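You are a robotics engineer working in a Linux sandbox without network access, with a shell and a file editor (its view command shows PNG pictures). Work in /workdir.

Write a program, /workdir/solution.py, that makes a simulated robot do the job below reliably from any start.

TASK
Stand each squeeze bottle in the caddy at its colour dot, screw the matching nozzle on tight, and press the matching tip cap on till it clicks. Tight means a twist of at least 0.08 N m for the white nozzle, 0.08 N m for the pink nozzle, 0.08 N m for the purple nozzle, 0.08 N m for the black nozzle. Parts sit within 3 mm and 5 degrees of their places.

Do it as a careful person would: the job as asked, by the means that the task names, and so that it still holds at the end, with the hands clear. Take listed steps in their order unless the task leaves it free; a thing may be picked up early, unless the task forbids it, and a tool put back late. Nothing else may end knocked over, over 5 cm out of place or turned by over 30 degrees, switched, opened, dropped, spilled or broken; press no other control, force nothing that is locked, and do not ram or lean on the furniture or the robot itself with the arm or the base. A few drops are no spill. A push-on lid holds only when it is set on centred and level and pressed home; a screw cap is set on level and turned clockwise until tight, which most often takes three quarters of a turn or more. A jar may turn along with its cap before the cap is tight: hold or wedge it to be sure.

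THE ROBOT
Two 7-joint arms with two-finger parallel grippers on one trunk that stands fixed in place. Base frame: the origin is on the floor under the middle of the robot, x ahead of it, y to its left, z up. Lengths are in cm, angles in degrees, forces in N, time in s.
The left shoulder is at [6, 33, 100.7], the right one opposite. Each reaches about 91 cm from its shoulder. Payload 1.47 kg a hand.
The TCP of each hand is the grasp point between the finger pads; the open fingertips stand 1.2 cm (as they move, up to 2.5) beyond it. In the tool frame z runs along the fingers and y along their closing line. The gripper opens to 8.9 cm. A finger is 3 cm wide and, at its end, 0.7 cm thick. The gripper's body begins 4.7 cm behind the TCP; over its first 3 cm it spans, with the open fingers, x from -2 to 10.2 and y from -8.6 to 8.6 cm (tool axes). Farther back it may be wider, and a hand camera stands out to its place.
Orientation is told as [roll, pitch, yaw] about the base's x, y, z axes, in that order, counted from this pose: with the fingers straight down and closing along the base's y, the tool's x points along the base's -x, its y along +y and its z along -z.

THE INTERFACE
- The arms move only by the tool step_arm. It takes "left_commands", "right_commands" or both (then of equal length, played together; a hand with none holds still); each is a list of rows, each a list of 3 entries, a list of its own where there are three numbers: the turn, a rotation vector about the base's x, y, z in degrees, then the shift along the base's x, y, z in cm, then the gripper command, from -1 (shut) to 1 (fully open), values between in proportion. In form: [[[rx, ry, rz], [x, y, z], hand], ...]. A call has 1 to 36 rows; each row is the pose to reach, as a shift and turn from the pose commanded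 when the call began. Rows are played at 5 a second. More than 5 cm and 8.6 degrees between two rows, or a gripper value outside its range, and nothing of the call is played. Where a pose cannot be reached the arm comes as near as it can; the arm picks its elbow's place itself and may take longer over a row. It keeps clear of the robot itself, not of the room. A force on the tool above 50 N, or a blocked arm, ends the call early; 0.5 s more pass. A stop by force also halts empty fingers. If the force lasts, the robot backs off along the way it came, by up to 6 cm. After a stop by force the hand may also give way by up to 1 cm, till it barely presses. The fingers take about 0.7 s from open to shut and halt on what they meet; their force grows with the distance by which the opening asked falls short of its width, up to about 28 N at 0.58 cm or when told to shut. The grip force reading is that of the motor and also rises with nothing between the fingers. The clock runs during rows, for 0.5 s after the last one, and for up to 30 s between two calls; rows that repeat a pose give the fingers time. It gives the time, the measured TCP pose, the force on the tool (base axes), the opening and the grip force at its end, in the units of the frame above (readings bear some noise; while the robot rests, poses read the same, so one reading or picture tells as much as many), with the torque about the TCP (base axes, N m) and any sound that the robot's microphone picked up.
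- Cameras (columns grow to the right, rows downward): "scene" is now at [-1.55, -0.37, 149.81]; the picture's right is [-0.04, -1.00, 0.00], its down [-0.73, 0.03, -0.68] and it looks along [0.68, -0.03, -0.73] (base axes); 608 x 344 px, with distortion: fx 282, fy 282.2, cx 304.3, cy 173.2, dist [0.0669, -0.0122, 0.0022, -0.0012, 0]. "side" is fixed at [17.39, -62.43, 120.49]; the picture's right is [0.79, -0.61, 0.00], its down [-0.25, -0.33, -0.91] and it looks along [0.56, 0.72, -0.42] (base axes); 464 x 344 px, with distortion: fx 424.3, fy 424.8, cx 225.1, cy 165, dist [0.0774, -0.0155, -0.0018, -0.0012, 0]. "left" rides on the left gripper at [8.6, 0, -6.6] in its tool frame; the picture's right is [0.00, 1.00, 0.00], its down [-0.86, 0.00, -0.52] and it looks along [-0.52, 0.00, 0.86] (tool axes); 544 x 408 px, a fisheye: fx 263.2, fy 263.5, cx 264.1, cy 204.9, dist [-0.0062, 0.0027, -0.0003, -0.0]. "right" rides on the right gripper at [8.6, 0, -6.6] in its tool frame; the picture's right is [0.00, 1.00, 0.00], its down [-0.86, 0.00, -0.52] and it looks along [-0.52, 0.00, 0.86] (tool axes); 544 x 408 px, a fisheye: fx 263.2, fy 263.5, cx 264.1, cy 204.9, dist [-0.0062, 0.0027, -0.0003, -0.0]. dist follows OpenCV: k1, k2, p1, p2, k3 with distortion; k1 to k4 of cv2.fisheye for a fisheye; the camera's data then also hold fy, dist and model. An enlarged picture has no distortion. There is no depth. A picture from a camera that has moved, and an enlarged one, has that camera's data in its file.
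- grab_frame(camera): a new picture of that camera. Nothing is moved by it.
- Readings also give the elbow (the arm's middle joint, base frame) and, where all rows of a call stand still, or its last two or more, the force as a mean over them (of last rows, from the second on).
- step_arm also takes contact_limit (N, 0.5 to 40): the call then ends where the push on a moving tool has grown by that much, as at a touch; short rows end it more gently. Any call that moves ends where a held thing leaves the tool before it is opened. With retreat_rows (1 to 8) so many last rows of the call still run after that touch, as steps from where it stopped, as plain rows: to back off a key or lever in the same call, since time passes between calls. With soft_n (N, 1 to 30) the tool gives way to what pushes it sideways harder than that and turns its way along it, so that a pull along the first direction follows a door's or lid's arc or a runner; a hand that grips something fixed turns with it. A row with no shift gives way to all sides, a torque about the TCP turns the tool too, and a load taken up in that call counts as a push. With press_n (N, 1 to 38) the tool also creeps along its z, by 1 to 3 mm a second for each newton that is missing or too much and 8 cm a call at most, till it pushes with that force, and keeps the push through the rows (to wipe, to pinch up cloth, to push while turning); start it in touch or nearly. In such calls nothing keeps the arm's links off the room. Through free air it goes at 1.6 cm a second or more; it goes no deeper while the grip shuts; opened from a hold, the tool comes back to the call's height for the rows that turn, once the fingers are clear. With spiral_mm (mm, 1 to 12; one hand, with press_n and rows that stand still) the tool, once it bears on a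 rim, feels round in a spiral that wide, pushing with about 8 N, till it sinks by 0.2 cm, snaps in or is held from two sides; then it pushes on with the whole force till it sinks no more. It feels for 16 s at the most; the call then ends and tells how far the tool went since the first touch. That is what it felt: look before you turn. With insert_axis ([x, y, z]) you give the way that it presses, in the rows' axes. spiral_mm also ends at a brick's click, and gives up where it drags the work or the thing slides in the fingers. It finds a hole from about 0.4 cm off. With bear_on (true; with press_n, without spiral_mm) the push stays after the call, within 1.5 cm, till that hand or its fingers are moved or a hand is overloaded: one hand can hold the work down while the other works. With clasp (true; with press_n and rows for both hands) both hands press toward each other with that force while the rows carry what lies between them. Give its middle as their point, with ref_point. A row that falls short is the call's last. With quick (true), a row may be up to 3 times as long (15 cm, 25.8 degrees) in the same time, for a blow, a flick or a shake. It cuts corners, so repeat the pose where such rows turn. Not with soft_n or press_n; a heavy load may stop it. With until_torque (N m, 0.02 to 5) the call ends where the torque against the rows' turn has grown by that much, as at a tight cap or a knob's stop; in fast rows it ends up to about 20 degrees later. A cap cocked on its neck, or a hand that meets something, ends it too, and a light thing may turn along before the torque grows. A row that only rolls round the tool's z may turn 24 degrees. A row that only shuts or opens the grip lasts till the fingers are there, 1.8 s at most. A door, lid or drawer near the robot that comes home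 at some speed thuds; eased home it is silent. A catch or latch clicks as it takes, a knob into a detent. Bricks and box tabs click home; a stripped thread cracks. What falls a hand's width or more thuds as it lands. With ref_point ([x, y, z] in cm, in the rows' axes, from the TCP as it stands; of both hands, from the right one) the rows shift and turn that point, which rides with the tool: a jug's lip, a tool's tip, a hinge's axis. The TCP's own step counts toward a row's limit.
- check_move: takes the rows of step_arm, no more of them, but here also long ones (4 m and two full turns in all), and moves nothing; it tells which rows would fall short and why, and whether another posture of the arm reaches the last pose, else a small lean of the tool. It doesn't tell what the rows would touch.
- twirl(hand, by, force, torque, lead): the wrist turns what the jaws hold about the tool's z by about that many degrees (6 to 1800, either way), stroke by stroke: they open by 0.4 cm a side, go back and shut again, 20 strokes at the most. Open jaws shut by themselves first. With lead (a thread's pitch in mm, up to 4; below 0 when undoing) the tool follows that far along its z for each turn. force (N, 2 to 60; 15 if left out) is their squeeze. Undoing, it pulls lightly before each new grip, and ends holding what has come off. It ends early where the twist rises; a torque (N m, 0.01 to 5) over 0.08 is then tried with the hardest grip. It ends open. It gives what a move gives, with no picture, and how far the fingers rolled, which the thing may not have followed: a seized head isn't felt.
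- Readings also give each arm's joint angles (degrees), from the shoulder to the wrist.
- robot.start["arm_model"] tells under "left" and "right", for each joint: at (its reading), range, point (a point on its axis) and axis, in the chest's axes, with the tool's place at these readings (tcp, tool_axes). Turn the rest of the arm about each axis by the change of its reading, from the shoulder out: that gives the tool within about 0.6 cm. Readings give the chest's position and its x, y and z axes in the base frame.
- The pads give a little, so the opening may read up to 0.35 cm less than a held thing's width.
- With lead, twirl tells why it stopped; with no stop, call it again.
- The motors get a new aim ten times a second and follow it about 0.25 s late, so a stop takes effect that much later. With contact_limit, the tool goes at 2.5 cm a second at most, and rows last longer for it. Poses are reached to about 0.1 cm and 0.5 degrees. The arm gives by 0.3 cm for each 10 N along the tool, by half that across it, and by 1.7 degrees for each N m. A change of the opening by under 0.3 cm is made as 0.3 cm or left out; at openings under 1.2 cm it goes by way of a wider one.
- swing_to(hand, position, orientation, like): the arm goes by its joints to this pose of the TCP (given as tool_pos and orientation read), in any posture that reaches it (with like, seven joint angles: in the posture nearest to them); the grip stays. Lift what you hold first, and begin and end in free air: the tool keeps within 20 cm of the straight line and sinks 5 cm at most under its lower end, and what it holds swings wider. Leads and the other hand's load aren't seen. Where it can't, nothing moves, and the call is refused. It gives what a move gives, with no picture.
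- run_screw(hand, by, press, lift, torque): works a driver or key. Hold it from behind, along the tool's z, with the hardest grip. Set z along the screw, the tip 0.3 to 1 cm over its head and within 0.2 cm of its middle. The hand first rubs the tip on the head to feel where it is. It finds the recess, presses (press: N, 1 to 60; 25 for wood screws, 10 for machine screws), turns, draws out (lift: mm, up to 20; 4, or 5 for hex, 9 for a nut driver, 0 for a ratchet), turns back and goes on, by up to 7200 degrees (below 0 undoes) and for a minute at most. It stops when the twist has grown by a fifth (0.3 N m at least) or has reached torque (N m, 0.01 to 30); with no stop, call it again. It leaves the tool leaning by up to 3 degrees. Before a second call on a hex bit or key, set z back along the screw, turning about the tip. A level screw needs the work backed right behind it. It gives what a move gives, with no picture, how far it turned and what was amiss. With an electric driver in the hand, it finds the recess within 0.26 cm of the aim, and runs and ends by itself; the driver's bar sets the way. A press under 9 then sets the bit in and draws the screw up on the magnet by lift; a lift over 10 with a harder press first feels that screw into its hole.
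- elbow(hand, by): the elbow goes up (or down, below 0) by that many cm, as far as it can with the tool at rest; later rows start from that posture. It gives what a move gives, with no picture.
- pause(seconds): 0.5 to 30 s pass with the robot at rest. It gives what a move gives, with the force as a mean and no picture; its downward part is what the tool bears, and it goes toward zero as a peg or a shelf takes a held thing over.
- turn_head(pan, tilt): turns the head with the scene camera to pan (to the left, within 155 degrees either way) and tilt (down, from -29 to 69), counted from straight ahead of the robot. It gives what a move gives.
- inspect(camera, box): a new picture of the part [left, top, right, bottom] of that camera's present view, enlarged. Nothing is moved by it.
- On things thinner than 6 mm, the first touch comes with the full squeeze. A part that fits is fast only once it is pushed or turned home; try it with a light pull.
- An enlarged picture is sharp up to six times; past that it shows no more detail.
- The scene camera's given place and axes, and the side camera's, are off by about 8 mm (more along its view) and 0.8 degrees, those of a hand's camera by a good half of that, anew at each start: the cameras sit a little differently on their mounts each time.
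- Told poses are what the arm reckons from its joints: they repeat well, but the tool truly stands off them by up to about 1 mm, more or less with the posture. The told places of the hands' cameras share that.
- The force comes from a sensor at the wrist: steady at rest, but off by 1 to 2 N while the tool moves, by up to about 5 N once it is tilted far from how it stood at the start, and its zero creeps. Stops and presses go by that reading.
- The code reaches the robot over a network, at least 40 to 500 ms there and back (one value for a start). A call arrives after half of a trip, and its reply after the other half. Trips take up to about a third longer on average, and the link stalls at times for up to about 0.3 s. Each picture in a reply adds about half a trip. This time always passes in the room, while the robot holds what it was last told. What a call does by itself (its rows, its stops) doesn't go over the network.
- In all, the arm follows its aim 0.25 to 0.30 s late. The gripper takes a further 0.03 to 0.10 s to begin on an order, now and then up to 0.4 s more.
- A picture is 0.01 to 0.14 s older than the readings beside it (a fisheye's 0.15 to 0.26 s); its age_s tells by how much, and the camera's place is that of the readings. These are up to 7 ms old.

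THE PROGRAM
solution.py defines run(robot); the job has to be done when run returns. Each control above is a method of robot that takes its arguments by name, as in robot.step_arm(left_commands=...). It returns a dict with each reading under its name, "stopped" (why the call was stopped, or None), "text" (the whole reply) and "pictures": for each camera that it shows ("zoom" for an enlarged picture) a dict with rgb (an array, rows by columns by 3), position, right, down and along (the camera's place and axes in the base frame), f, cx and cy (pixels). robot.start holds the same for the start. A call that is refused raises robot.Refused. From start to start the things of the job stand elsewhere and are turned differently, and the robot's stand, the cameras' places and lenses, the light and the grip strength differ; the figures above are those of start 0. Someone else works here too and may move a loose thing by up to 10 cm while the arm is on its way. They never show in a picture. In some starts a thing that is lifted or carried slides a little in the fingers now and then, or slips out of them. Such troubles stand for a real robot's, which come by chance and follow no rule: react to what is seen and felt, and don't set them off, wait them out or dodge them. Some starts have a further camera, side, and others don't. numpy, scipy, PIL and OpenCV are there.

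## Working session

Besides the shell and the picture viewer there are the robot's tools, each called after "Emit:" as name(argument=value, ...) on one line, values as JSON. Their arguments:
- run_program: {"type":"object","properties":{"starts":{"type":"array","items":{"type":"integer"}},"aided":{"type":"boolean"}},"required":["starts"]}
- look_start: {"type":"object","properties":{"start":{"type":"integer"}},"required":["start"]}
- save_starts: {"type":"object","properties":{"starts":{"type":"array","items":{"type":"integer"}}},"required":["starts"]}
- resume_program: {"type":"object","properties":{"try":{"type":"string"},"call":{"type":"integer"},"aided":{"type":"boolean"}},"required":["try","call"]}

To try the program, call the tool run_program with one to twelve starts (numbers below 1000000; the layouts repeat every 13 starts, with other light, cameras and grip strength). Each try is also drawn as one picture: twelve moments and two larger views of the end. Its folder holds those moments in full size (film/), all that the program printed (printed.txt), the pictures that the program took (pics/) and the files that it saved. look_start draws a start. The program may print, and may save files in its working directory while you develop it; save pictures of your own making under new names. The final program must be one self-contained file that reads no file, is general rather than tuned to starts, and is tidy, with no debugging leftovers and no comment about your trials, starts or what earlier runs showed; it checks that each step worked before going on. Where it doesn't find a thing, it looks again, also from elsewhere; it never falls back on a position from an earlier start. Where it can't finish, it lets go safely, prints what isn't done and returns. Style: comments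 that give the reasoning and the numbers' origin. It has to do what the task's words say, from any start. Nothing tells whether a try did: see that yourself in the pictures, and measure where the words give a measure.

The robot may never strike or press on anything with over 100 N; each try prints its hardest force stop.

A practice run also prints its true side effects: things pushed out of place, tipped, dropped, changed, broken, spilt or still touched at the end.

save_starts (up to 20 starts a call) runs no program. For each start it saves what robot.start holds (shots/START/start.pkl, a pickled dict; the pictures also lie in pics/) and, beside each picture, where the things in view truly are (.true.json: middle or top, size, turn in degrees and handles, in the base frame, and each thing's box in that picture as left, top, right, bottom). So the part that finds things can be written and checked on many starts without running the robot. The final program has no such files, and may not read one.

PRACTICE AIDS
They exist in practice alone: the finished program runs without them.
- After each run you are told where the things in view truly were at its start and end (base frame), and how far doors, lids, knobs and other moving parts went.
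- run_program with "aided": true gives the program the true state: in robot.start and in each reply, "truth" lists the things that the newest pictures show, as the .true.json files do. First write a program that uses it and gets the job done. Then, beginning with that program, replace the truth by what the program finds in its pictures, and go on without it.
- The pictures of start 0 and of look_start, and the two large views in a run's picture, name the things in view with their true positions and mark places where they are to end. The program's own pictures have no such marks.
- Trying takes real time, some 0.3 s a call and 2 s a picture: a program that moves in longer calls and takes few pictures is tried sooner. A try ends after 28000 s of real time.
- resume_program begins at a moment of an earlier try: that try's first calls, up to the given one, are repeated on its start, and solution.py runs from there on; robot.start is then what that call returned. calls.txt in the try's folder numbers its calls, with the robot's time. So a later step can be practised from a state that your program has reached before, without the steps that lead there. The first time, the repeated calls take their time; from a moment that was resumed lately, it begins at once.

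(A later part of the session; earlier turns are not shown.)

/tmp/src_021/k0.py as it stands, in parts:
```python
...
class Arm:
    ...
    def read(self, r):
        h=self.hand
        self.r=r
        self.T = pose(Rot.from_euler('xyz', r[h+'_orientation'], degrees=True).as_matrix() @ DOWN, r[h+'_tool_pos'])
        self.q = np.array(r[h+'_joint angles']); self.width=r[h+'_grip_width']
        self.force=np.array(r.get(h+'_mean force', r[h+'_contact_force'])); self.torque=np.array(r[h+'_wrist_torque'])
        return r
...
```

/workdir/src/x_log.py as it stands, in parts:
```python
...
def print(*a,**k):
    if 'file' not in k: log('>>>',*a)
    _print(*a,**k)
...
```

```bash
cd /workdir && sed -n 830,1180p solution.py
```

```text
        q = q[self.arm_gap(q) > 0] if len(q) else q
        q = q[np.argsort(self.strain(q))] if len(q) else q
        for _ in range(12):
            if len(q):
                found.append((self.through(q[0], poses[1:]), q[0]))
                q = q[np.abs(q - q[0]).max(1) > 18]
        return sorted((f for f in found if f[0] < math.inf), key=lambda f: f[0])

    def along(self, start, poses, stances):
        """Postures from `start` to one of the stances that keep the tool on these poses: the shortest way through
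        all postures of all the poses, so that the elbow and the wrist may change sides on the way."""
        layers = [start[None]]
        ends = np.minimum(self.whole_gap(np.array([start, stances[0][1]])) - 0.1, 0.7)
        for T in poses:
            margin = min([0.7] + [e for e, P in zip(ends, (poses[0], poses[-1])) if math.dist(T[:3, 3], P[:3, 3]) < 5])
            for nearer in range(0, 13, 2):          # some turns of the tool are in reach only nearer to the robot
                q = self.kin.postures(shifted(T, [-nearer, 0, 0]))
                if len(q) > 3:
                    break
            if not len(q) or self.hand_gap(shifted(T, [-nearer, 0, 0])) < margin:
                return None
            layers.append(q[self.arm_gap(q) > min(margin, 0.3)])
        layers.append(np.array([q for _, q in stances]))
        nodes, layer = np.vstack(layers), np.repeat(range(len(layers)), [len(q) for q in layers])
        a, b = spatial.cKDTree(nodes).query_pairs(24, p=np.inf, output_type="ndarray").T
        keep = np.abs(layer[a] - layer[b]) < 2
        a, b, toll = a[keep], b[keep], 1 + self.strain(nodes) / 25
        lengths = (np.linalg.norm(nodes[a] - nodes[b], axis=1) + 0.01) * (toll[a] + toll[b]) / 2
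        graph = sparse.csr_matrix((lengths, (a, b)), shape=(len(nodes),) * 2)
        far, previous = sparse.csgraph.dijkstra(graph, directed=False, indices=0, return_predecessors=True)
        total = far[-len(stances):] + 8 * np.array([cost for cost, _ in stances])
        if not np.isfinite(total.min()):
            return None
        way = [len(nodes) - len(stances) + total.argmin()]
        while way[-1]:
            way.append(previous[way[-1]])
        return nodes[way[::-1]]

    def hops(self, way, stray):
        """Cut a way into swings that are clear, and short enough for the tool to stray little from a straight line."""
        gaps, hops, i = self.whole_gap(way), [], 0
        while i < len(way) - 1:
            for j in range(len(way) - 1, i, -1):
                if np.abs(way[j] - way[i]).max() < 45:
                    q = np.linspace(way[i], way[j], 12)
                    tcp = self.kin.links(q)[3]
                    off = tcp - np.linspace(tcp[0], tcp[-1], 12)
                    straight = np.linalg.norm(off, axis=1).max() < stray and off[:, 2].min() > -2
                    if straight and self.whole_gap(q).min() > min(1.5 if j > i + 1 else 0.3, gaps[i] - 0.15, gaps[j] - 0.15):
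                        break
            else:
                return None
            hops.append(way[j])
            i = j
        return hops

    def route(self, start, goal, stances, carrying):
        """Swings from posture `start` to a stance at the pose `goal`. A part is carried as low as can be, so that it
        does not fall far if it slips."""
        here = self.kin.tool_pose(start)
        x, y, z, w = Rotation.from_matrix(goal[:3, :3] @ here[:3, :3].T).as_quat()
        twist = wrap(2 * math.degrees(math.atan2(z, w)))
        level = turned(goal, -twist * UP, goal[:3, 3])
        size = max(math.dist(here[:3, 3], goal[:3, 3]) / 3, np.linalg.norm(rotvec(level[:3, :3] @ here[:3, :3].T)) / 10)
        # The tool may swing round the upright either way, and while, before or after it tilts and travels.
        for (rise, back), timing, turn in itertools.product(((0, 0), (3, 0), (6, 0), (4, 6), (10, 3), (16, 6), (24, 6)), (0, 1, -1),
                                                            (twist, twist - math.copysign(360, twist))):
            shares = np.linspace(0, 1, int(max(size, abs(turn) / 12) * (1 + abs(timing))) + 2)
            poses = [between(here, level, np.clip((1 + abs(timing)) * s - (timing > 0), 0, 1)) for s in shares]
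            poses = [turned(T, UP * turn * np.clip((1 + abs(timing)) * s - (timing < 0), 0, 1), T[:3, 3]) for T, s in zip(poses, shares)]
            lifts, aside = np.linspace(0, 1, rise // 3 + 1)[:-1], np.array([-back, 0, rise])
            poses = ([shifted(here, aside * s) for s in lifts] + [shifted(T, aside) for T in poses]
                     + [shifted(goal, aside * s) for s in lifts[::-1]])
            way = self.along(start, poses, stances)
            hops = None if way is None else self.hops(way, 2.5 if carrying else 7)
            if hops is not None:
                return hops
        # Failing that: rise and draw back, swing the joints straight over, and come down again.
        for (rise, back), (_, q) in itertools.product(((0, 0), (5, 0), (6, 4), (12, 0), (12, 8), (20, 12), (28, 16)), stances):
            legs = [[start], [q]]
            for leg, s in itertools.product(legs, (0.25, 0.5, 0.75, 1)):
                further = self.kin.follow(leg[-1], shifted(self.kin.tool_pose(leg[0]), [-back * s, 0, rise * s]))
                leg += [further] if further is not None and rise else []
            way = np.array([*legs[0], *np.linspace(legs[0][-1], legs[1][-1], 30)[1:-1], *legs[1][::-1]])
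            hops = self.hops(way, 7) if self.whole_gap(way)[3:-3].min() > 1.5 else None
            if hops is not None:
                return hops
        return None


# ---------------------------------------------------------------- grasps

HOVER = 6.0             # over a part, high enough for the open fingers to clear it and the camera to see it
ABOVE = 4.0             # over its place, where the held part clears the pocket, the neck or the tip by 1.5 cm or more
STROKE_OPENING = 3.5    # the jaws between two turns of a nozzle, nearly 0.5 cm clear of it on either side
STAND_BACK = 10.0       # from there, the camera sees that place beyond the fingertips

# Along a part's axis: the middle of what the pads grip, and how low the fingers may reach and still clear the caddy,
# the bottle's shoulder or the nozzle's skirt when the part is in place.
GRIP_AT = {BOTTLE: (4.5, 3.5), NOZZLE: (0.72, -0.45), CAP: (0.75, -0.35)}


def pinch(kind, foot, az, lean):
    """The tool at an upright part, the fingers' lower corner at the height of `foot` and just past the axis."""
    R = tool_axes(az, lean)
    return pose(R, foot + heading(az) * min(0.3, 0.06 * lean - 1.5) - R @ [-1.5, 0, tip_reach(2 * kind.radius)])


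def floor_for(kind, T):
    """The lowest that the fingertips' corners (balls of 0.36 cm) go: just off the ground, or past a bottle's middle."""
    return apply(T, kind.middle)[2] - 0.7 if kind is BOTTLE else kind.ground(T) + 0.5


def straddle(kind, T, opening, lean, roll, shift):
    """The tool across a lying part, leaning and shifted along it and rolled about it, with the fingertips as low as
    they go; None if the pads would hold too little of it."""
    (middle, low), az, tip = np.add(GRIP_AT[kind], shift), azimuth(T[:3, 2]), tip_reach(2 * kind.radius)
    point, axis, side = apply(T, UP * middle), T[:3, 2], rot(heading(az) * roll)
    R, down = side @ tool_axes(az, lean), side @ -UP
    corners = np.array([(x, y * (opening / 2 + 0.35), tip - 0.36) for x in (-1.21, 1.21) for y in (-1, 1)]) @ R.T
    tcp = point + down * (floor_for(kind, T) - point[2] - corners[:, 2].min()) / down[2]
    s = np.arange(-6, 6, 0.05)
    x, _, z = ((point + s[:, None] * axis - tcp) @ R).T
    padded = s[(np.abs(x) < 1.4) & (z < tip - 0.3) & (z > tip - 3.2)]
    if len(padded) * 0.05 < 1.5:
        return None
    along = max(-padded.mean(), low - middle + 0.36 - ((tcp + corners - point) @ axis).min())
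    return pose(R, tcp + heading(az) * along / (heading(az) @ axis))


def grasps(kind, T):
    """Ways to take a part that rests at T, as (cost, tool pose or None, opening)."""
    found, az = [], azimuth(T[:3, 2] if lies(T) else T[:3, 0])
    for extra, spare in ((0, 1.4), (12, 0.7)):
        opening = 2 * kind.radius + spare
        if lies(T):
            variants = [(0, shift) for shift in (0, 0.8, -1.5, -2.8)] if kind is BOTTLE else [(roll, 0) for roll in (0, -8, 8, -16, 16)]
            for lean, (roll, shift) in itertools.product((-30, -20, -12, 0, 15, 30, 45), variants):
                cost = extra + 2.5 * abs(roll) + 15 * abs(shift) + (1.0 if kind is CAP else 0.15) * abs(lean)
                found.append((cost, straddle(kind, T, opening, lean, roll, shift), opening))
        else:
            for turn, lean, low in itertools.product(az + np.arange(0, 360, 90) if kind is BOTTLE else range(-105, 106, 15),
                                                     (38, 48, 58, 68), (3.5, 4.4) if kind is BOTTLE else (0.02,)):
                cost = extra + 0.4 * abs(lean - 48) + 8 * (low > 4) + 0.05 * abs(wrap(turn))
                found.append((cost, pinch(kind, np.r_[T[:2, 3], kind.ground(T) + low], turn, lean), opening))
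    return found


def tweaks(kind, T, turn):
    """Holds that are only good enough for dragging a part, whichever way it points, as (cost, tool pose, opening), with
    the tool in steps of 15 degrees from the azimuth `turn`. The pads have to meet it near where it is widest."""
    points, tip, floor, found = apply(T, kind.points), tip_reach(2 * kind.radius), floor_for(kind, T), []
    for az, lean in itertools.product(turn + np.arange(0, 360, 15), (-50, -38, -25, -15, -8, 0, 8, 15, 25, 38, 50, 62, 75)):
        R = tool_axes(az, lean)
        y = points @ R[:, 1]
        middle = points.mean(0) + R[:, 1] * ((y.max() + y.min()) / 2 - y.mean())
        corner = R @ [math.copysign(1.21, -lean), 0, tip - 0.36]
        for along in np.arange(-3, 3.1, 0.25):
            tcp = np.r_[middle[:2], floor] + heading(az) * along - corner
            x, _, z = ((points - tcp) @ R).T
            depth = np.minimum(1.465 - np.abs(x), tip - 0.137 - z)       # how far each point lies inside the pads' outline
            if np.any(depth > 0.05) and np.ptp(y[depth > 0.05]) > max(0.55, 0.9 * np.ptp(y[depth > -0.4])):
                cost = 60 * (1 - np.ptp(y[depth > 0.05]) / np.ptp(y)) - 40 * min(0.8, depth[y == y.max()][0], depth[y == y.min()][0])
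                found += [(cost + extra, pose(R, tcp), min(FULL_OPEN, np.ptp(y) + spare)) for extra, spare in ((0, 1.4), (8, 0.7))]
    return found


def pinched(kind, tool, T):
    """The pose in the tool frame of the part at T, once the pads have brought it to the middle and square to them."""
    at = np.linalg.inv(tool) @ T
    axis = unit(at[:3, 2] * [1, 0, 1])
    R = np.column_stack([np.cross([0, 1, 0], axis), [0, 1, 0], axis])
    return pose(R, apply(at, kind.middle) * [1, 0, 1] - R @ kind.middle)


def fits_on(kind, grip):
    """Whether a part that is held so can be set in its place: when it is upright, the camera is on top, the fingers lean
    between 30 degrees and level, and they leave its lower end free."""
    corners = [(x, 0, tip_reach(2 * kind.radius) - 0.36) for x in (-1.21, 1.21)]
    lowest = apply(np.linalg.inv(grip), corners)[:, 2].min() - 0.36
    return grip[0, 2] > 0.5 and grip[2, 2] < 0.04 and lowest > GRIP_AT[kind][1] - 0.2


def effort(q, stances):
    """The cost of the best stance, counting the joints' travel from posture q."""
    return min(cost + 0.06 * np.linalg.norm(stance - q) for cost, stance in stances)


def descent(tool):
    """The poses on the way down to a part on the table."""
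    return [shifted(tool, UP * HOVER), shifted(tool, UP * 2), tool]


def stroke(foot, az, lean, sweep):
    """The poses on the way down to a nozzle on its bottle, and through one clockwise stroke."""
    poses = [pinch(NOZZLE, foot, az - a, lean) for a in np.linspace(0, sweep, 6)]
    return [shifted(poses[0], UP * HOVER), *poses]


def approach(tool):
    """The poses on the way to setting a part down: standing back to look, above the place, and at it."""
    back = shifted(tool, UP * 1.5 - tool[:3, 2] * STAND_BACK)
    above = shifted(tool, UP * ABOVE)
    return [back, between(back, above, 0.5), above, tool]


class Planner:
    """Chooses the arm, the grasp and the postures for a part's way from the table to its place."""

    def __init__(self, scene, kins):
        self.scene, self.kins = scene, kins
        self.failed = []            # tool poses at which a grasp did not work

    def ranked(self, holds):
        """Ways to take a part, cheapest first; those that have failed count as dearer."""
        found = [(cost + 30 * sum(np.all(np.less(apart(tool, bad), (1, 10))) for bad in self.failed), tool, opening)
                 for cost, tool, opening in holds if tool is not None]
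        return sorted(found, key=lambda grasp: grasp[0])

    def placings(self, hand, kind, colour, grip):
        """For a part held at `grip` (its pose in the tool frame): pairs of its pose in its place and the stances for that."""
        goal, found = self.scene.goal(kind, colour), []
        room = Room(self.kins[hand], self.scene.blocks(without=colour, taking=(kind, colour)), 2 * kind.radius + 0.8)
        tool = goal @ np.linalg.inv(grip)
        square = azimuth(goal[:3, 1]) - azimuth(np.cross(UP, tool[:3, 1]))
        for az in (0, -90, 90) if kind is BOTTLE else range(-75, 76, 15):
            at = turned(goal, UP * (round(square / 90) * 90 + az if kind is BOTTLE else square + az), goal[:3, 3])
            stances = room.stances(approach(at @ np.linalg.inv(grip)))
            if stances:
                found.append((at, [(cost + 0.15 * abs(az), q) for cost, q in stances]))
        return found

    def picking(self, hand, tool, opening, blocks):
        return Room(self.kins[hand], blocks, opening).stances(descent(tool))

    def direct(self, kind, colour, T, blocks, at_work):
        """The cheapest (cost, hand, tool pose, opening, stances) for taking the part at T straight to its place."""
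        best, placed = (math.inf,), {}
        for cost, tool, opening in self.ranked(grasps(kind, T)):
            grip = pinched(kind, tool, T)
            for hand in self.kins if cost < best[0] and fits_on(kind, grip) else ():
                stances = self.picking(hand, tool, opening, blocks)
                if stances:
                    key = hand, round(grip[2, 2], 2)
                    if key not in placed:
                        placed[key] = self.placings(hand, kind, colour, grip)
                    if placed[key]:
                        onward = [stance for _, ways in placed[key] for stance in ways]
                        stances = sorted(((own + effort(q, onward), q) for own, q in stances), key=lambda stance: stance[0])
                        total = cost + stances[0][0] + 8 * (hand != at_work)
                        best = min(best, (total, hand, tool, opening, stances), key=lambda plan: plan[0])
        return best

    def clearings(self, kind, blocks):
        """Free places on the table for a part, best first: in the middle of both arms' reach, and with room around."""
        scene = self.scene
        x, y = np.meshgrid(np.arange(scene.front + 7, 68, 1.5), np.arange(-24, min(scene.left - 8, 24), 1.5))
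        spots = np.column_stack([x.ravel(), y.ravel(), np.full(x.size, TABLE + 0.5)])
        around = [b for b in blocks if b[6] > TABLE + 0.5]
        free = clearance(spots[:, None], np.array([kind.length / 2]), around)
        cost = 0.25 * np.hypot(spots[:, 0] - 60, spots[:, 1] - scene.caddy[1, 3] / 3) - free.clip(max=5)
        chosen = []
        for i in np.argsort(cost):
            if free[i] > 1.5 and len(chosen) < 5 and all(math.dist(spots[i], other) > 5 for other in chosen):
                chosen.append(spots[i])
        return chosen

    def detour(self, kind, colour, T, blocks):
        """For a part with no direct way: (hand, tool pose, opening, stances, a pose on the table that has one)."""
        picks = {}          # the best for each hand and each way that the part may point in it
        for cost, tool, opening in self.ranked(grasps(kind, T)):
            for hand in self.kins:
                key = hand, *pinched(kind, tool, T)[:3, 2].round(1)
                if key not in picks and len(picks) < 12 and (stances := self.picking(hand, tool, opening, blocks)):
                    picks[key] = cost + stances[0][0], hand, tool, opening, stances
        tilt = 0 if T[2, 2] > 0.7 else 90
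        turns = [0, 35, -35, 70, -70, 100, -100, 180] if tilt else [0, -25, 25, 45] if kind is BOTTLE else [0]
        for spot, az in itertools.product(self.clearings(kind, blocks) if picks else (), turns):
            rest = kind.resting(spot, az, tilt)
            if self.direct(kind, colour, rest, blocks, None)[0] < 100:
                for _, hand, tool, opening, stances in sorted(picks.values(), key=lambda pick: pick[0]):
                    if self.settings(hand, kind, rest, pinched(kind, tool, T), blocks):
                        return hand, tool, opening, stances, rest
        return None

    def dragging(self, kind, T, blocks):
        """For a part that is too hemmed in to be taken: (hand, the tool's poses from above it to a freer place on the
        table, opening, stances)."""
        points, around = apply(T, kind.points), [b for b in blocks if b[6] > TABLE + 0.5]
        sunk, drop, ends = max(0, -clearance(points, 0, around)), UP * (TABLE - kind.ground(T)), []
        for az, far, rise in itertools.product(range(0, 360, 20), (4, 7), (0.3, 3.5)):
            way, lift = heading(az) * far, UP * (sunk + rise)
            gaps = clearance(points + np.array([lift + way * s for s in np.linspace(0, 1, 8)] + [way + drop])[:, None], 0, around)
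            x, y, _ = points.mean(0) + way
            if gaps.min() > min(0, gaps[0]) - 0.05 and gaps[-1] > 0.8 and x > self.scene.front + 4 and y < self.scene.left - 4:
                ends.append((0.3 * math.dist((x, y), (60, 0)) + 0.2 * far + 2 * rise - min(gaps[-1], 3), way, lift))
        for _, tool, opening in self.ranked(tweaks(kind, T, azimuth(self.scene.caddy[:3, 0]))) if ends else ():
            for hand, kin in self.kins.items():
                room = Room(kin, blocks, opening)
                if room.hand_gap(tool) > 0 and room.stances(descent(tool)):
                    for _, way, lift in sorted(ends, key=lambda end: end[0])[:8]:
                        poses = descent(tool) + [shifted(tool, d) for d in (lift, lift + way / 2, lift + way, way + drop)]
                        if stances := room.stances(poses):
                            return hand, poses, opening, stances
        return None

    def settings(self, hand, kind, rest, grip, blocks):
        """Tool poses, each with its stances, that put a held part down at `rest`, or as near over it as the fingers allow."""
        for lift in (0, 0.4, 1, 1.6):
            step = 180 if lies(rest) else 90 if kind is BOTTLE else 30
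            tools = [shifted(rest @ pose(rot(UP * a), np.zeros(3)) @ np.linalg.inv(grip), UP * lift) for a in range(0, 360, step)]
            found = [(tool, stances) for tool in tools if (stances := self.picking(hand, tool, 2 * kind.radius + 0.8, blocks))]
            if found:
                return found
        return []

    def strokes(self, colour, foot, at_work):
        """The best (hand, lean, azimuth, sweep, stances) for turning a nozzle clockwise, stroke by stroke."""
        best, blocks = (math.inf,), self.scene.blocks(without=colour)
        options = [(0.8 * (70 - sweep) + 0.5 * abs(lean - 48) + 8 * (hand != at_work), hand, lean, az, sweep) for hand in self.kins
                   for lean in (36, 48, 60) for az in range(-45, 91, 15) for sweep in (70, 55, 40, 25)]
        for cost, hand, lean, az, sweep in sorted(options):
            if cost < best[0]:
                stances = Room(self.kins[hand], blocks, STROKE_OPENING).stances(stroke(foot, az, lean, sweep))
                if stances and cost + stances[0][0] < best[0]:
                    best = (cost + stances[0][0], hand, lean, az, sweep, stances)
        return best[1:]


# ---------------------------------------------------------------- an arm with its hand and camera

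# The hand camera as it is meant to be mounted: its right, down and along axes and its place, in the tool frame.
MOUNT = pose(np.array([[0, 1, 0], [-0.8557, 0, -0.5174], [-0.5174, 0, 0.8557]]).T, [8.6, 0, -6.6])
# Openings, and the boxes of the camera's picture that show the fingers at them.
FINGER_BOXES = {FULL_OPEN: [(80, 235, 200, 355), (335, 235, 455, 355)], 5.0: [(165, 215, 365, 355)], 1.5: [(204, 215, 324, 335)]}
# Two overlapping boxes of the picture that show the whole table from over its front, at 10 pixels to the centimetre.
SURVEY_BOXES = [(74, 10, 289, 242), (239, 10, 454, 242)]


class Arm:
    def __init__(self, robot, hand):
        self.robot, self.hand = robot, hand
        self.kin = Kinematics(robot.start, hand)
        self.lens = robot.start["pictures"][hand]
        self.mount = None           # the camera's true pose in the tool frame
        self.opening = FULL_OPEN    # as ordered
        self.held = None            # the kind of part in the jaws, and its pose in the tool frame
        self.read(robot.start)

    def read(self, reply, aim=None):
        def get(name):
```

```bash
cd /workdir && sed -n 1180,1500p solution.py
```

```text
        def get(name):
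            return np.array(reply[f"{self.hand}_{name}"])

        self.T = pose(Rotation.from_euler("xyz", get("orientation"), degrees=True).as_matrix() @ DOWN, get("tool_pos"))
        self.q, self.width, self.torque = get("joint angles"), float(get("grip_width")), get("wrist_torque")
        self.force = get("mean force" if f"{self.hand}_mean force" in reply else "contact_force")
        self.stopped, self.text = reply["stopped"], reply["text"]
        # Rows count from the pose last ordered. A stop resets that; else the arm ends within a millimetre of it, by
        # chance on either side, so only a little of the difference is taken up.
        self.aim = self.T if aim is None or self.stopped else between(aim, self.T, 0.25)
        if self.held is not None and self.width < 1.5 * self.held[0].radius:
            kind, self.held = self.held[0], None
            raise Slip(f"the {kind.name} is no longer between the fingers")

    def play(self, poses, **options):
        rows = [[rotvec(T[:3, :3] @ self.aim[:3, :3].T).tolist(), (T[:3, 3] - self.aim[:3, 3]).tolist(), self.opening / FULL_OPEN * 2 - 1]
                for T in poses]
        try:
            self.read(self.robot.step_arm(**{f"{self.hand}_commands": rows}, **options), poses[-1])
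        except self.robot.Refused as refusal:
            raise Trouble(f"the {self.hand} arm refuses a move: {refusal}") from None
        if self.stopped is not None and (not options or "blocked" in self.stopped):
            raise Trouble(f"the {self.hand} arm was stopped: {self.stopped}")

    def jaws(self, opening):
        self.opening = opening
        self.play([self.aim])

    def line(self, T, step=1.5, **options):
        """A straight move. It ends with two rows at rest, since a picture is up to 0.26 s older than its readings."""
        shift, turn = apart(self.aim, T)
        n = min(34, max(1, math.ceil(max(shift / step, turn / 6))))
        self.play([between(self.aim, T, min(1, i / n)) for i in range(1, n + 3)], **options)

    def reach(self, T):
        for _ in range(3):
            self.line(T)
            shift, turn = apart(self.T, T)
            if shift < 0.2 and turn < 1:
                return
        if shift > 0.4 or turn > 2.5:
            raise Trouble(f"the {self.hand} hand stays {shift:.1f} cm and {turn:.0f} degrees short of its aim")

    def touches(self, T, step):
        """Go toward T, but stop at a touch; 3.5 N is just over what the force reading is off by in motion."""
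        self.line(T, step, contact_limit=3.5)
        return self.stopped is not None

    def lands(self, T):
        """Go down to T, and tell whether the way was clear. A touch in the last 0.3 cm is only the surface under the fingertips."""
        return not self.touches(T, 0.4) or self.T[2, 3] - T[2, 3] < 0.3

    def swing(self, q, splits=2):
        T = self.kin.tool_pose(q)
        with warnings.catch_warnings():
            warnings.simplefilter("ignore")         # a level tool has many equal sets of angles; any will do
            angles = Rotation.from_matrix(T[:3, :3] @ DOWN).as_euler("xyz", degrees=True)
        try:
            self.read(self.robot.swing_to(hand=self.hand, position=T[:3, 3].tolist(), orientation=angles.tolist(), like=q.tolist()), T)
        except self.robot.Refused:
            if not splits:
                raise Trouble(f"the {self.hand} arm refuses a swing") from None
            self.swing((self.q + q) / 2, splits - 1)
            self.swing(q, splits - 1)
        if self.stopped is not None:
            raise Trouble(f"the {self.hand} arm was stopped on its way")

    def screens(self):
        return [(self.T, finger_shape(self.width) + knuckles(self.width))]

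    def zoom(self, box, camera):
        return View(self.robot.inspect(camera=self.hand, box=[int(b) for b in box])["pictures"]["zoom"], camera)

    def look(self, point, radius):
        """An enlarged picture of what lies within `radius` of the point. A box under 92 pixels shows no more detail."""
        camera, lens = self.T @ self.mount, self.lens
        x, y, z = apply(np.linalg.inv(camera), point)
        middle = [lens["cx"], lens["cy"]] + lens["f"] * math.atan2(math.hypot(x, y), z) * unit(np.array([x, y]))
        half = np.clip(lens["f"] * math.atan2(radius, math.hypot(x, y, z)), 46, 190)
        middle = middle.clip(half, np.array(lens["rgb"].shape[1::-1]) - half)
        return self.zoom([*(middle - half), *(middle + half)], camera)

    def calibrate(self):
        """The camera sits up to 1 cm off its told place; find it from how it sees the fingers at three openings."""
        views = []
        for opening, boxes in FINGER_BOXES.items():
            self.jaws(opening)
            self.line(self.aim)
            views += [(self.zoom(box, MOUNT), self.width) for box in boxes]
        best = (0.55, None)         # the true place scores over 0.7; a finger's other edges can mislead to about 0.4
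        for guess in np.vstack([np.zeros(3), np.eye(3), -np.eye(3)]):
            T = pose(np.eye(3), 0.7 * guess)
            for shift, turn in ((0.9, 0), (0.4, 1.2), (0.1, 0.5)):
                sights = [(view, finger_shape(w), [(T, [cuboid((-2, 2), (-8, 8), (-9, tip_reach(w) - 3.05))])]) for view, w in views]
                T, score = fit(T, sights, np.eye(3) * shift, np.eye(3) * turn if turn else ())
            best = max(best, (score, T), key=lambda result: result[0])
            if best[0] > 0.7:
                break
        if best[1] is None:
            raise Trouble(f"the {self.hand} camera does not show the fingers clearly")
        self.mount = np.linalg.inv(best[1]) @ MOUNT

    def grip(self, kind, T):
        """Shut the jaws on the part at T. The pads bring it to the middle, and square to themselves."""
        grip, opening = pinched(kind, self.T, T), self.opening
        self.jaws(0)
        if abs(self.width - 2 * kind.radius) > 0.25:
            width = self.width
            self.jaws(opening)
            raise Trouble(f"the jaws shut to {width:.2f} cm, which is not a {kind.name}'s width")
        self.held = kind, grip

    def release(self):
        if self.held is not None:
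            width, self.held = 2 * self.held[0].radius, None
            self.jaws(width + 0.8)

    def review_grip(self):
        """See how the part sits between the pads, where it may have slid or swung. Returns how far it has moved."""
        kind, grip = self.held
        T, (x, y, z) = self.T @ grip, self.T[:3, :3].T
        view = self.look(apply(T, kind.middle), 0.6 * kind.length + 1)
        T, _ = fit(T, [(view, kind.shape, self.screens())], [x * 0.6, z * 0.6], [y * 12], UP * GRIP_AT[kind][0])
        self.held = kind, np.linalg.inv(self.T) @ T
        return apart(grip, self.held[1])

    def twist(self, point):
        """The torque on the tool about the upright through that point."""
        return self.torque[2] + np.cross(self.T[:3, 3] - point, self.force)[2] / 100


# ---------------------------------------------------------------- the job

TRIES = 8               # attempts allowed for each part in each of the two rounds
ASIDE = (0, -14, 8)     # after a trouble, the next look is taken from the next of these places (cm to the left)
PITCH = 0.3             # of the nozzles' thread
RUN_DOWN = 0.75         # how far a nozzle sinks from being set on to being tight: two and a half turns
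TIGHT = 0.18            # N m: the 0.08 asked for, plus the most that the reading shows on a nozzle that still runs freely
# How far over its seat a part first meets the rim of the pocket, the neck or the tip; and how far over it it may stop.
ENTRY = {BOTTLE: (2.3, 0.4), NOZZLE: (0.4, 0.25), CAP: (1.15, 0.45)}
# Where to try a part that lands on the rim. A pocket leaves 0.1 cm a side, and the pictures are about as good as that;
# they are worst along the line of sight, which is roughly x.
DITHER = 0.13 * np.array([(0, 0, 0), (-1, 0, 0), (1, 0, 0), (0, 1, 0), (0, -1, 0), (-2, 0, 0), (-1, 1, 0), (-1, -1, 0), (1, 1, 0), (1, -1, 0)])


class Job:
    def __init__(self, robot):
        self.arms = {hand: Arm(robot, hand) for hand in ("left", "right")}
        self.arm = self.arms["right"]               # the one at work; the other is parked
        self.scene = Scene()
        self.planner = Planner(self.scene, {hand: arm.kin for hand, arm in self.arms.items()})
        self.wood = None                            # the table's colour
        self.parked = set()
        self.turned = dict.fromkeys(COLOURS, 0.0)   # how far each nozzle has been turned
        self.tight = set()
        self.balked = collections.Counter()         # (kind, colour): how often running a part could not be taken
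        self.troubles = 0
        self.in_doubt = False                       # whether the parts in the caddy have to be checked

    # -------- getting about

    def room(self, blocks):
        arm, = (arm for arm in self.arms.values() if arm is not self.arm)
        centres, radii, _, _ = arm.kin.balls(arm.q)
        hand = hand_balls(arm.width)
        other = np.vstack([centres[0], apply(arm.T, hand[:, :3])]), np.r_[radii, hand[:, 3]]
        return Room(self.arm.kin, blocks, self.arm.width, self.arm.held, other)

    def go(self, poses, stances=None):
        """Bring the tool to the first pose, in a posture from which straight moves lead through the others.
        A swing may end in another posture than the one asked for: then see whether that will do, or plan anew."""
        arm, room = self.arm, self.room(self.scene.blocks())
        stances = stances or room.stances(poses)
        for _ in range(5):
            hops = room.route(arm.q, poses[0], stances, arm.held is not None) if stances else None
            if hops is None:
                break
            for q in hops:
                arm.swing(q)
                if np.abs(arm.q - q).max() > 15:
                    break
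            if q is hops[-1]:
                if np.abs(arm.q - q).max() <= 15 or room.through(arm.q, poses) < math.inf:
                    return arm.reach(poses[0])
                stances = [stance for stance in stances if np.abs(stance[1] - q).max() > 1]
        raise Trouble(f"the {arm.hand} arm finds no clear way")

    def park(self):
        side = 1 if self.arm.hand == "left" else -1
        self.go([pose(tool_axes(20 * side, 15), [33, 48 * side, 110])])
        self.parked.add(self.arm.hand)

    def overlook(self, x, y, lean):
        """Hold the camera 42 cm over the table, within the 17 cm of the middle that both arms reach; returns its y."""
        R, y = tool_axes(0, lean), np.clip(y + ASIDE[self.troubles % len(ASIDE)], -17, 17)
        self.go([pose(R, [x, y, TABLE + 42] - R @ MOUNT[:3, 3])])
        return y

    def use(self, hand):
        for other in self.arms.keys() - self.parked - {hand}:
            self.arm = self.arms[other]
            self.park()
        self.arm = self.arms[hand]
        self.parked.discard(hand)
        if self.arm.mount is None:
            self.overlook(60, 0, 55)        # with the bright table behind the dark fingers
            self.arm.calibrate()
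        return self.arm

    # -------- looking

    def survey(self):
        """Look at the whole table, since anything on it may have been moved."""
        scene, arm = self.scene, self.use(self.arm.hand)
        y = 8 if scene.left is None else scene.left - 26
        self.overlook(59, y, 22)
        arm.jaws(FULL_OPEN)
        view, shown = mosaic([arm.zoom(box, arm.T @ arm.mount) for box in SURVEY_BOXES])
        self.wood = np.median(view.smooth[(np.abs(MAP_X - 63) < 9) & (np.abs(MAP_Y - y) < 12)], axis=0)
        scene.update(view, self.wood, ~shown | covered(view, arm.screens()))
        if self.in_doubt:
            self.audit()
        for kind, colour in itertools.product(KINDS, COLOURS):     # large parts first, as they may hide small ones
            if len(scene.built[colour]) <= kind.level:
                self.find(kind, colour)

    def find(self, kind, colour):
        """The pose of a loose part, or None; the hand is where the survey was taken."""
        def examine(spot, hints):
            view = self.arm.look(spot, max(5, kind.length))
            # Close-ups are exposed differently, so colours are judged by the wood that they show themselves.
            wood = tints(view.smooth, self.wood)["wood"]
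            wood = np.median(view.smooth[wood], axis=0) if wood.mean() > 0.15 else self.wood
            trust = np.where(self.scene.painted(view), 0.5, 1.0)
            masks = {name: mask * trust for name, mask in tints(view.smooth, wood).items()}
            return recognise(view, masks, kind, colour, spot, hints, self.scene.screens())

        if (kind, colour) not in self.scene.loose:
            self.scene.search(kind, colour, examine)
        return self.scene.loose.get((kind, colour))

    def audit(self):
        """Check the top part of each stack; one that is not there but plainly on the table has to be fitted again."""
        arm, scene, level = self.arm, self.scene, self.arm.aim
        arm.line(turned(level, [0, -8, 0], apply(level, MOUNT[:3, 3])))     # the stacks' tops are at the survey's very edge
        unseen = [(parts[-1][0], colour) for colour, parts in scene.built.items()
                  if parts and fit(parts[-1][1], [self.sight(len(parts) - 1, colour)], np.eye(3) * 0.7)[1] < 0.3]
        arm.line(level)
        for kind, colour in unseen:
            print(f"the {colour} {kind.name} is not clearly seen in its place")
            scene.missed[kind, colour] = 0
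            if self.find(kind, colour) is not None:
                scene.built[colour].pop()
                if kind is NOZZLE:
                    self.tight.discard(colour)
        self.in_doubt = False

    def close_look(self, kind, T):
        """The pose of a loose part from the hand just over it, or None. From afar its turn may have been misjudged, and
        the small parts look much alike however they rest."""
        spot = apply(T, kind.middle)
        sights = [(self.arm.look(spot, 0.6 * kind.length + 1.5), kind.shape, self.arm.screens() + self.scene.screens())]
        guesses = [turned(T, UP * a, spot) for a in ((0, 14, -14) if kind is BOTTLE or lies(T) else (0,))]
        if kind is not BOTTLE:
            others = [kind.resting(spot, az, tilt, kind.ground(T)) for tilt in kind.tilts for az in range(0, 360, 30 if tilt % 180 else 360)]
            guesses += [other for other in others if other[:3, 2] @ T[:3, 2] < 0.9]
        fits = [fit(guess, sights, FLAT * 0.8, [UP * 10] if kind is BOTTLE or lies(guess) else [], kind.middle) for guess in guesses]
        seen, edges = max(fits, key=lambda result: result[1])
        return seen if edges > 0.35 else None       # a true pose scores over 0.5, the bare table under 0.3

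    def sight(self, level, colour, T=None):
        """A close-up, as `fit` takes it, of the caddy (level -1) or of a part in it, or of one that may be at T."""
        arm, scene = self.arm, self.scene
        screens = arm.screens() + ([(arm.T @ arm.held[1], arm.held[0].shape)] if arm.held else [])
        if level < 0:
            return arm.look(scene.seat(colour)[:3, 3] + UP * 2, 8), CADDY_MARKS, screens + scene.standing()
        kind, T = KINDS[level], scene.built[colour][level][1] if T is None else T
        screens += [screen for screen in scene.screens() if screen[0] is not T]
        return arm.look(apply(T, UP * kind.length * 0.7), 0.4 * kind.length + 1.8), kind.shape, screens

    def locate(self, level, colour, sights):
        """Correct the pose of the caddy (level -1) or of a part in it."""
        scene = self.scene
        kind, T = scene.built[colour][level] if level >= 0 else (None, scene.caddy)
        found, edges = fit(T, sights, np.diag([0.7, 0.7, 0.06]), [UP * (5 if kind else 1)] if level < 1 else [])
        if edges < (0.3 if kind else 0.45):
            raise Trouble(f"the {colour} {kind.name if kind else 'pocket'} is not seen in its place")
        if kind:
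            scene.built[colour][level] = kind, found
        else:
            scene.caddy = found

    # -------- moving parts

    def hover(self, kind, colour, hand, poses, opening, stances):
        """Bring the hand over a loose part. Returns its pose as it was seen from afar, and as it is seen from there."""
        self.use(hand).jaws(opening)
        self.go(poses, stances)
        T = self.scene.loose.pop((kind, colour))
        return T, self.close_look(kind, T)

    def pick(self, kind, colour, hand, tool, opening, stances):
        self.balked[kind, colour] += 1
        T, seen = self.hover(kind, colour, hand, descent(tool), opening, stances)
        if seen is None:
            raise Trouble(f"the {colour} {kind.name} is not where it was")
        if apart(seen, T)[1] > 30:
            self.scene.loose[kind, colour] = seen
            raise Trouble(f"the {colour} {kind.name} points another way than it seemed")
        arm, tool = self.arm, seen @ np.linalg.inv(T) @ tool
        # The neighbours' places are from afar, hence up to half a centimetre off.
        if self.room(self.scene.blocks()).hand_gap(tool) < -0.6:
            raise Trouble(f"there is less room round the {colour} {kind.name} than it seemed")
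        arm.reach(shifted(tool, UP * HOVER))
        try:
            if not arm.lands(tool):
                raise Trouble(f"the fingers touched something on their way down to the {colour} {kind.name}")
            arm.grip(kind, seen)
            arm.line(shifted(tool, UP * 3))
        except Trouble:
            self.planner.failed.append(tool)
```

```bash
cd /workdir && sed -n 1500,1810p solution.py
```

```text
            self.planner.failed.append(tool)
            arm.jaws(opening)
            arm.line(shifted(tool, UP * HOVER))
            raise
        self.balked[kind, colour] = self.scene.missed[kind, colour] = 0

    def drag(self, kind, colour, hand, poses, opening, stances):
        """Draw a part that cannot be taken where it is into the open, by whatever hold there is. The next look at the
        table tells what came of it."""
        T, seen = self.hover(kind, colour, hand, poses, opening, stances)
        error = np.zeros(3) if seen is None else (apply(seen, kind.middle) - apply(T, kind.middle)) * [1, 1, 0]
        arm, (over, _, tool, *pull) = self.arm, (shifted(P, error) for P in poses)
        self.planner.failed.append(tool)
        try:
            # The fingers pass what hems the part in by a millimetre; where they land on it, try a little further out.
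            for out in np.outer((0, 0.15, 0.3, 0.5), unit((pull[-1] - tool)[:3, 3] * [1, 1, 0])):
                arm.reach(shifted(over, out))
                if arm.lands(shifted(tool, out)):
                    arm.jaws(0)
                    break
            if not 0.4 < arm.width < opening - 0.3:
                raise Trouble(f"the fingers get no hold of the {colour} {kind.name}")
            any(arm.touches(shifted(P, out), 0.4) for P in pull)
        finally:
            arm.jaws(opening)
            arm.line(shifted(arm.aim, UP * (over[2, 3] - arm.aim[2, 3])))
        self.balked[kind, colour] = 0

    def put_down(self, kind, poses):
        """Set the held part on the table, at the first of these poses that can be reached."""
        arm = self.arm
        for rest in poses:
            ways = self.planner.settings(arm.hand, kind, rest, arm.held[1], self.scene.blocks())
            if ways:
                tool, stances = min(ways, key=lambda way: effort(arm.q, way[1]))
                self.go(descent(tool), stances)
                arm.line(shifted(tool, UP * 1.5))
                arm.touches(shifted(tool, -UP * 0.2), 0.15)
                arm.release()
                return arm.line(shifted(tool, UP * HOVER))
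        raise Trouble(f"there is no place to put the {kind.name} down")

    def let_go(self):
        """Empty the hand. A part is put on a free place of the table, or failing that lowered where it is. So is one that
        has slid till the jaws caught it by a thinner place; and after any slip the hand rises clear of what fell."""
        arm = self.arm
        if arm.held is not None:
            kind, grip = arm.held
            spots = self.planner.clearings(kind, self.scene.blocks())
            ways = [(0, 0)], [(az, 90) for az in (0, 45, -45, 90, -90, 180)]
            try:
                self.put_down(kind, [kind.resting(spot, *way) for group in (ways if grip[2, 2] < -0.5 else ways[::-1])
                                     for spot in spots for way in group])
            except Trouble as trouble:
                print(f"trouble: {trouble}")
        if arm.opening == 0:
            arm.held = None
            if arm.width > 0.3:
                arm.touches(shifted(arm.aim, UP * (TABLE - arm.aim[2, 3])), 0.5)
            arm.jaws(arm.width + 0.8)
            arm.line(shifted(arm.aim, UP * HOVER))

    def place(self, kind, colour):
        """Carry the held part to its place and seat it there."""
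        arm = self.arm

        def tool_at(goal):
            """The tool's pose with the part in its place as now known, turned as the goal is."""
            now = self.scene.goal(kind, colour)
            turn = wrap(azimuth(now[:3, 0]) - azimuth(goal[:3, 0]), 90) if kind is BOTTLE else 0
            return pose(rot(UP * turn) @ goal[:3, :3], now[:3, 3]) @ np.linalg.inv(arm.held[1])

        for _ in range(4):
            ways = self.planner.placings(arm.hand, kind, colour, arm.held[1])
            if not ways:
                raise Trouble(f"the {colour} {kind.name} cannot reach its place as it is held")
            goal, stances = min(ways, key=lambda way: effort(arm.q, way[1]))
            self.go(approach(tool_at(goal)), stances)
            if arm.review_grip()[1] > 5:
                continue
            sights = [self.sight(kind.level - 1, colour)]
            self.locate(kind.level - 1, colour, sights)
            back, _, above, tool = approach(tool_at(goal))
            try:
                arm.reach(above)
                arm.review_grip()
                self.locate(kind.level - 1, colour, sights + [self.sight(kind.level - 1, colour)])
                seated = self.seat(kind, tool_at(goal))
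                if seated is not None:
                    self.scene.built[colour].append((kind, seated @ arm.held[1]))
                    arm.release()
            except Slip:
                if not self.fell_into_place(kind, colour, tool):
                    raise
            finally:
                arm.line(shifted(arm.aim, UP * max(0, above[2, 3] - arm.aim[2, 3])))
                arm.line(back)
            if arm.held is None:
                return self.locate(kind.level, colour, [self.sight(kind.level, colour)])
        raise Trouble(f"the {colour} {kind.name} does not go into its place")

    def fell_into_place(self, kind, colour, tool):
        """Look whether a part that slipped on the last stretch sits in its place all the same. A bottle or nozzle is then
        left there (lifting the nozzle would lift the bottle too); a cap is gripped again, as it has yet to be pressed."""
        arm, goal = self.arm, self.scene.goal(kind, colour)
        back, _, above, _ = approach(tool)
        self.let_go()
        arm.line(back)
        arm.jaws(2 * kind.radius + 1.4)
        seen, edges = fit(goal, [self.sight(kind.level, colour, goal)], np.diag([0.2, 0.2, 0.3]))
        if edges < 0.45:
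            return False
        if kind is not CAP:
            self.scene.built[colour].append((kind, goal))
            return True
        arm.reach(above)
        if arm.lands(tool):
            arm.grip(kind, seen)
        return arm.held is not None

    def seat(self, kind, aim):
        """Lower the held part till it is felt to sit at the right height; a cap is then pressed home. Returns the tool's
        pose with the part seated, or None."""
        arm, (entry, play) = self.arm, ENTRY[kind]
        for offset in DITHER:
            tool = shifted(aim, offset)
            arm.reach(shifted(tool, UP * (entry + 0.6)))
            if not arm.touches(shifted(tool, -UP * 0.8), 0.15):
                return None
            if arm.T[2, 3] - tool[2, 3] < play:
                return tool if kind is not CAP or self.press_home() else None
            arm.line(shifted(tool, UP * (entry + 0.6)))
        return None

    def press_home(self):
        """Press on in steps of about 3 N till the cap clicks, which takes some 10 N."""
        arm, touch = self.arm, self.arm.force[2]
        for _ in range(12):
            if "snap" in arm.text or arm.force[2] - touch > 24:
                break
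            arm.line(shifted(arm.aim, -UP * 0.3))
        return "snap" in arm.text

    def screw(self, colour):
        """Turn the nozzle clockwise, stroke by stroke, till it is tight. The square pocket keeps the bottle still."""
        built = self.scene.built[colour]
        height = built[0][1][2, 3] + SEAT[NOZZLE] - RUN_DOWN
        foot = np.r_[built[1][1][:2, 3], height + 0.15]
        plan = self.planner.strokes(colour, foot, self.arm.hand)
        if not plan:
            raise Trouble(f"there is no room to turn the {colour} nozzle")
        hand, lean, az, sweep, stances = plan
        arm = self.use(hand)
        arm.jaws(STROKE_OPENING)
        self.go(stroke(foot, az, lean, sweep), stances)
        self.locate(1, colour, [self.sight(1, colour)])
        foot[:2] = built[1][1][:2, 3]
        over, start, *_ = stroke(foot, az, lean, sweep)
        arm.reach(over)
        try:
            if not arm.lands(start):
                raise Trouble(f"the fingers touched something on their way down to the {colour} nozzle")
            twist = self.run_down(colour, start, foot, sweep)
        finally:
            arm.release()
            arm.line(shifted(arm.aim, UP * HOVER))
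            built[1] = NOZZLE, pose(built[1][1][:3, :3], [*foot[:2], height + max(0, RUN_DOWN - PITCH * self.turned[colour] / 360)])
        # A nozzle that jams on its thread would feel tight too, but after fewer turns, and stand higher.
        seen, edges = fit(built[1][1], [self.sight(1, colour)], np.diag([0.2, 0.2, 0.8]))
        if edges < 0.3 or (seen[2, 3] > height + RUN_DOWN / 2 and built[1][1][2, 3] > height + RUN_DOWN / 4):
            raise Trouble(f"the {colour} nozzle is not seen right down on its bottle")
        built[1] = NOZZLE, pose(seen[:3, :3], [*foot[:2], height])
        print(f"{colour} nozzle: turned by {self.turned[colour]:.0f} degrees, to a twist of {twist:.2f} N m")
        self.tight.add(colour)

    def run_down(self, colour, start, foot, sweep):
        """Strokes from the pose `start` about the upright through `foot`; returns the twist reached."""
        def at(angle):
            return shifted(turned(start, -UP * angle, foot), -UP * PITCH * angle / 360)

        arm, met, before = self.arm, False, 0.0
        room, full = self.room(self.scene.blocks(without=colour)), 360 * RUN_DOWN / PITCH
        for _ in range(round(1.3 * full / sweep) + 12):
            if room.through(arm.q, [at(a) for a in np.linspace(0, sweep, 6)]) == math.inf:
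                raise Trouble("the elbow has wandered, so that a stroke would not be clear")
            free, near = arm.twist(foot), self.turned[colour] > full - 200
            arm.grip(NOZZLE, self.scene.built[colour][1][1])
            if met:
                # A stop by torque lets the arm go slack, so the twist is measured at rest; it grows 0.03 N m a degree.
                for angle in np.arange(2, 24, 2):
                    arm.play([at(angle)])
                    rise = arm.twist(foot) - free
                    if rise > TIGHT + 0.03 or (angle > 12 and rise < 0.08):
                        break
            else:
                # Slowly near the end, since a stop takes effect a quarter of a second late. Before that the limit is
                # wider, because the reading drifts by 0.1 N m as the wrist turns.
                rows = math.ceil(sweep / (3 if near else 6))
                arm.play([at(sweep * (i + 1) / rows) for i in range(rows)], until_torque=0.22 if near else 0.35)
            angle, twist, met = apart(arm.T, start)[1], arm.twist(foot), arm.stopped is not None
            self.turned[colour] += angle
            arm.release()
            twist -= arm.twist(foot)
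            # A weak grip slips at little more than TIGHT; the noise does not reach 0.13 twice running.
            if twist > TIGHT or min(twist, before) > 0.13:
                return twist
            met, before = met or (near and twist > 0.11), twist
            arm.play([at(a) for a in np.linspace(angle, 0, 2 + int(angle / 8))[1:]])
        raise Trouble(f"the {colour} nozzle does not come tight in {self.turned[colour]:.0f} degrees")

    # -------- the order of the work

    def due(self, kind, colour):
        """Whether this part is the next that its bottle lacks."""
        count = len(self.scene.built[colour])
        if kind is NOZZLE:
            return count in (1, 2) and colour not in self.tight
        return count == kind.level and (kind is BOTTLE or colour in self.tight)

    def fetch(self, kind, colour, direct):
        """Bring a loose part to its place by the plan `direct`, or else to where there will be such a plan."""
        T, blocks = self.scene.loose[kind, colour], self.scene.blocks(taking=(kind, colour))
        balked = self.balked[kind, colour] % 4
        if balked < 2 and direct[0] < math.inf:
            self.pick(kind, colour, *direct[1:])
            if kind is NOZZLE:
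                self.turned[colour] = 0.0
            self.place(kind, colour)
            print(f"{colour} {kind.name}: in place")
        elif balked < 2 and (plan := self.planner.detour(kind, colour, T, blocks)):
            self.pick(kind, colour, *plan[:4])
            self.put_down(kind, plan[4:])
            print(f"{colour} {kind.name}: moved to where it can be taken")
        else:
            self.balked[kind, colour] += 1
            plan = self.planner.dragging(kind, T, blocks) if balked else None
            if plan is None:
                del self.scene.loose[kind, colour]          # perhaps misjudged, so look at it afresh
                raise Trouble(f"there is no way to take the {colour} {kind.name}")
            self.drag(kind, colour, *plan)
            print(f"{colour} {kind.name}: drawn into the open")

    def choose(self, kind, colours, tries):
        """The colour to go on with, and the direct plan for its part (None for a nozzle that only has to be turned).
        A part that has fallen at the caddy goes first, before the others hem it in; else the one that is easiest to
        take, which makes room round the rest."""
        scene, ranks = self.scene, {}
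        for colour in colours:
            if self.due(kind, colour) and len(scene.built[colour]) > kind.level:
                return colour, None
            if self.due(kind, colour) and (T := scene.loose.get((kind, colour))) is not None:
                plan = self.planner.direct(kind, colour, T, scene.blocks(taking=(kind, colour)), self.arm.hand)
                urgent = scene.off_caddy(apply(T, kind.middle)) < kind.radius + 1 and tries[colour] < TRIES / 2
                ranks[not urgent, plan[0], tries[colour]] = colour, plan
        if not ranks:
            raise Trouble(f"no {' or '.join(colours)} {kind.name} is in sight")
        return ranks[min(ranks)]

    def fit_all(self, kind):
        tries = collections.Counter()
        while colours := [colour for colour in COLOURS if self.due(kind, colour) and tries[colour] < TRIES]:
            try:
                self.let_go()
                self.survey()
                colour, plan = self.choose(kind, colours, tries)
                colours = [colour]
                if plan:
                    self.fetch(kind, colour, plan)
                if kind is NOZZLE and len(self.scene.built[colour]) > 1:
                    self.screw(colour)
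            except Trouble as trouble:
                print(f"trouble: {trouble}")
                self.troubles, self.in_doubt = self.troubles + 1, True
            tries.update(colours)

    def undone(self, colour):
        count = len(self.scene.built[colour])
        steps = {"bottle stood in the caddy": count > 0, "nozzle screwed tight": colour in self.tight, "tip cap pressed on": count > 2}
        return [step for step, done in steps.items() if not done]

    def work(self):
        """All bottles, then all nozzles, then all caps; a second round is for what a last look shows to be missing."""
        for _ in range(2):
            for kind in KINDS:
                self.fit_all(kind)
            self.let_go()
            self.in_doubt = True
            self.survey()
            if not any(self.undone(colour) for colour in COLOURS):
                return


def run(robot):
    job = Job(robot)
    for step in (job.work, job.let_go, job.park):
        try:
            step()
        except (Trouble, robot.Refused) as trouble:
            print(f"trouble: {trouble}")
    for colour in COLOURS:
        undone = job.undone(colour)
        print(f"{colour}: NOT DONE: {', '.join(undone)}" if undone else f"{colour}: done")
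```

```bash
cd /workdir && cat mk.sh && ls src && head -20 src/a_geom.py && head -30 src/k0.py; python -m pyflakes solution.py 2>&1 | head; python - <<'E'
import ast,re
s=open('solution.py').read()
t=ast.parse(s)
names=[n.name for n in ast.walk(t) if isinstance(n,(ast.FunctionDef,ast.ClassDef))]
names+=[x.id for n in t.body if isinstance(n,ast.Assign) for tg in n.targets for x in ast.walk(tg) if isinstance(x,ast.Name)]
for n in set(names):
    if len(re.findall(r'\b'+n+r'\b',s))<2: print('unused',n)
for m in 'collections itertools math warnings cv2 ndimage sparse spatial stats'.split():
    print(m,len(re.findall(r'\b'+m+r'\.',s)))
print(max(len(l) for l in s.splitlines()), sum(len(l)>130 for l in s.splitlines()))
E
```

```text
#!/bin/sh
cd /workdir; cat src/[a-v]_*.py > solution.py
[ "$1" = dev ] && cat src/x_log.py >> solution.py
python -c "import solution" && wc -l solution.py
a_geom.py
b_arm.py
c_fit.py
d_things.py
e_scene.py
f_move.py
g_hand.py
h_job.py
k0.py
x_dev.py
x_log.py
import collections
import itertools
import math
import warnings

import cv2
import numpy as np
from scipy import ndimage, sparse, spatial, stats
from scipy.spatial.transform import Rotation

UP = np.array([0.0, 0.0, 1.0])
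DOWN = np.diag([-1.0, 1.0, -1.0])       # the tool's axes at orientation [0, 0, 0]


class Trouble(Exception):
    """A step did not work; the caller looks again and decides what comes next."""


class Slip(Trouble):
    """The held part has left the fingers."""
import math
import numpy as np
from scipy.spatial.transform import Rotation as Rot
np.set_printoptions(precision=2,suppress=True,linewidth=170)
DOWN = np.diag([-1.0, 1.0, -1.0])
UP = np.array([0, 0, 1.0])

def rot(v_deg):
    return Rot.from_rotvec(np.radians(np.asarray(v_deg, float))).as_matrix()
def rotvec(R):
    return np.degrees(Rot.from_matrix(R).as_rotvec())
def pose(R, p):
    T = np.eye(4); T[:3, :3] = R; T[:3, 3] = p
    return T
def shifted(T, d):
    return pose(T[:3,:3], T[:3,3]+d)
def turned(T, v, c):
    R=rot(v); return pose(R@T[:3,:3], R@(T[:3,3]-c)+c)
def heading(az):
    return np.array([math.cos(math.radians(az)), math.sin(math.radians(az)), 0])
def tool_axes(az, lean, flip=False):
    """tool z leans by `lean` from straight down toward azimuth az; camera on top (flip: underneath)"""
    R = rot([0, 0, az]) @ rot([0, -lean, 0]) @ DOWN
    return R if flip else R @ np.diag([-1.0, -1.0, 1.0])
def tip_reach(w):
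    return 1.2 + math.sqrt(5.5**2-(w/2-0.87)**2) - 4.18

class Kin:
    def __init__(self, start, hand):
        m = start['arm_model'][hand]
python3.13: No module named pyflakes
unused run
collections 3
itertools 13
math 37
warnings 2
cv2 27
ndimage 1
sparse 2
spatial 3
stats 1
143 25
```

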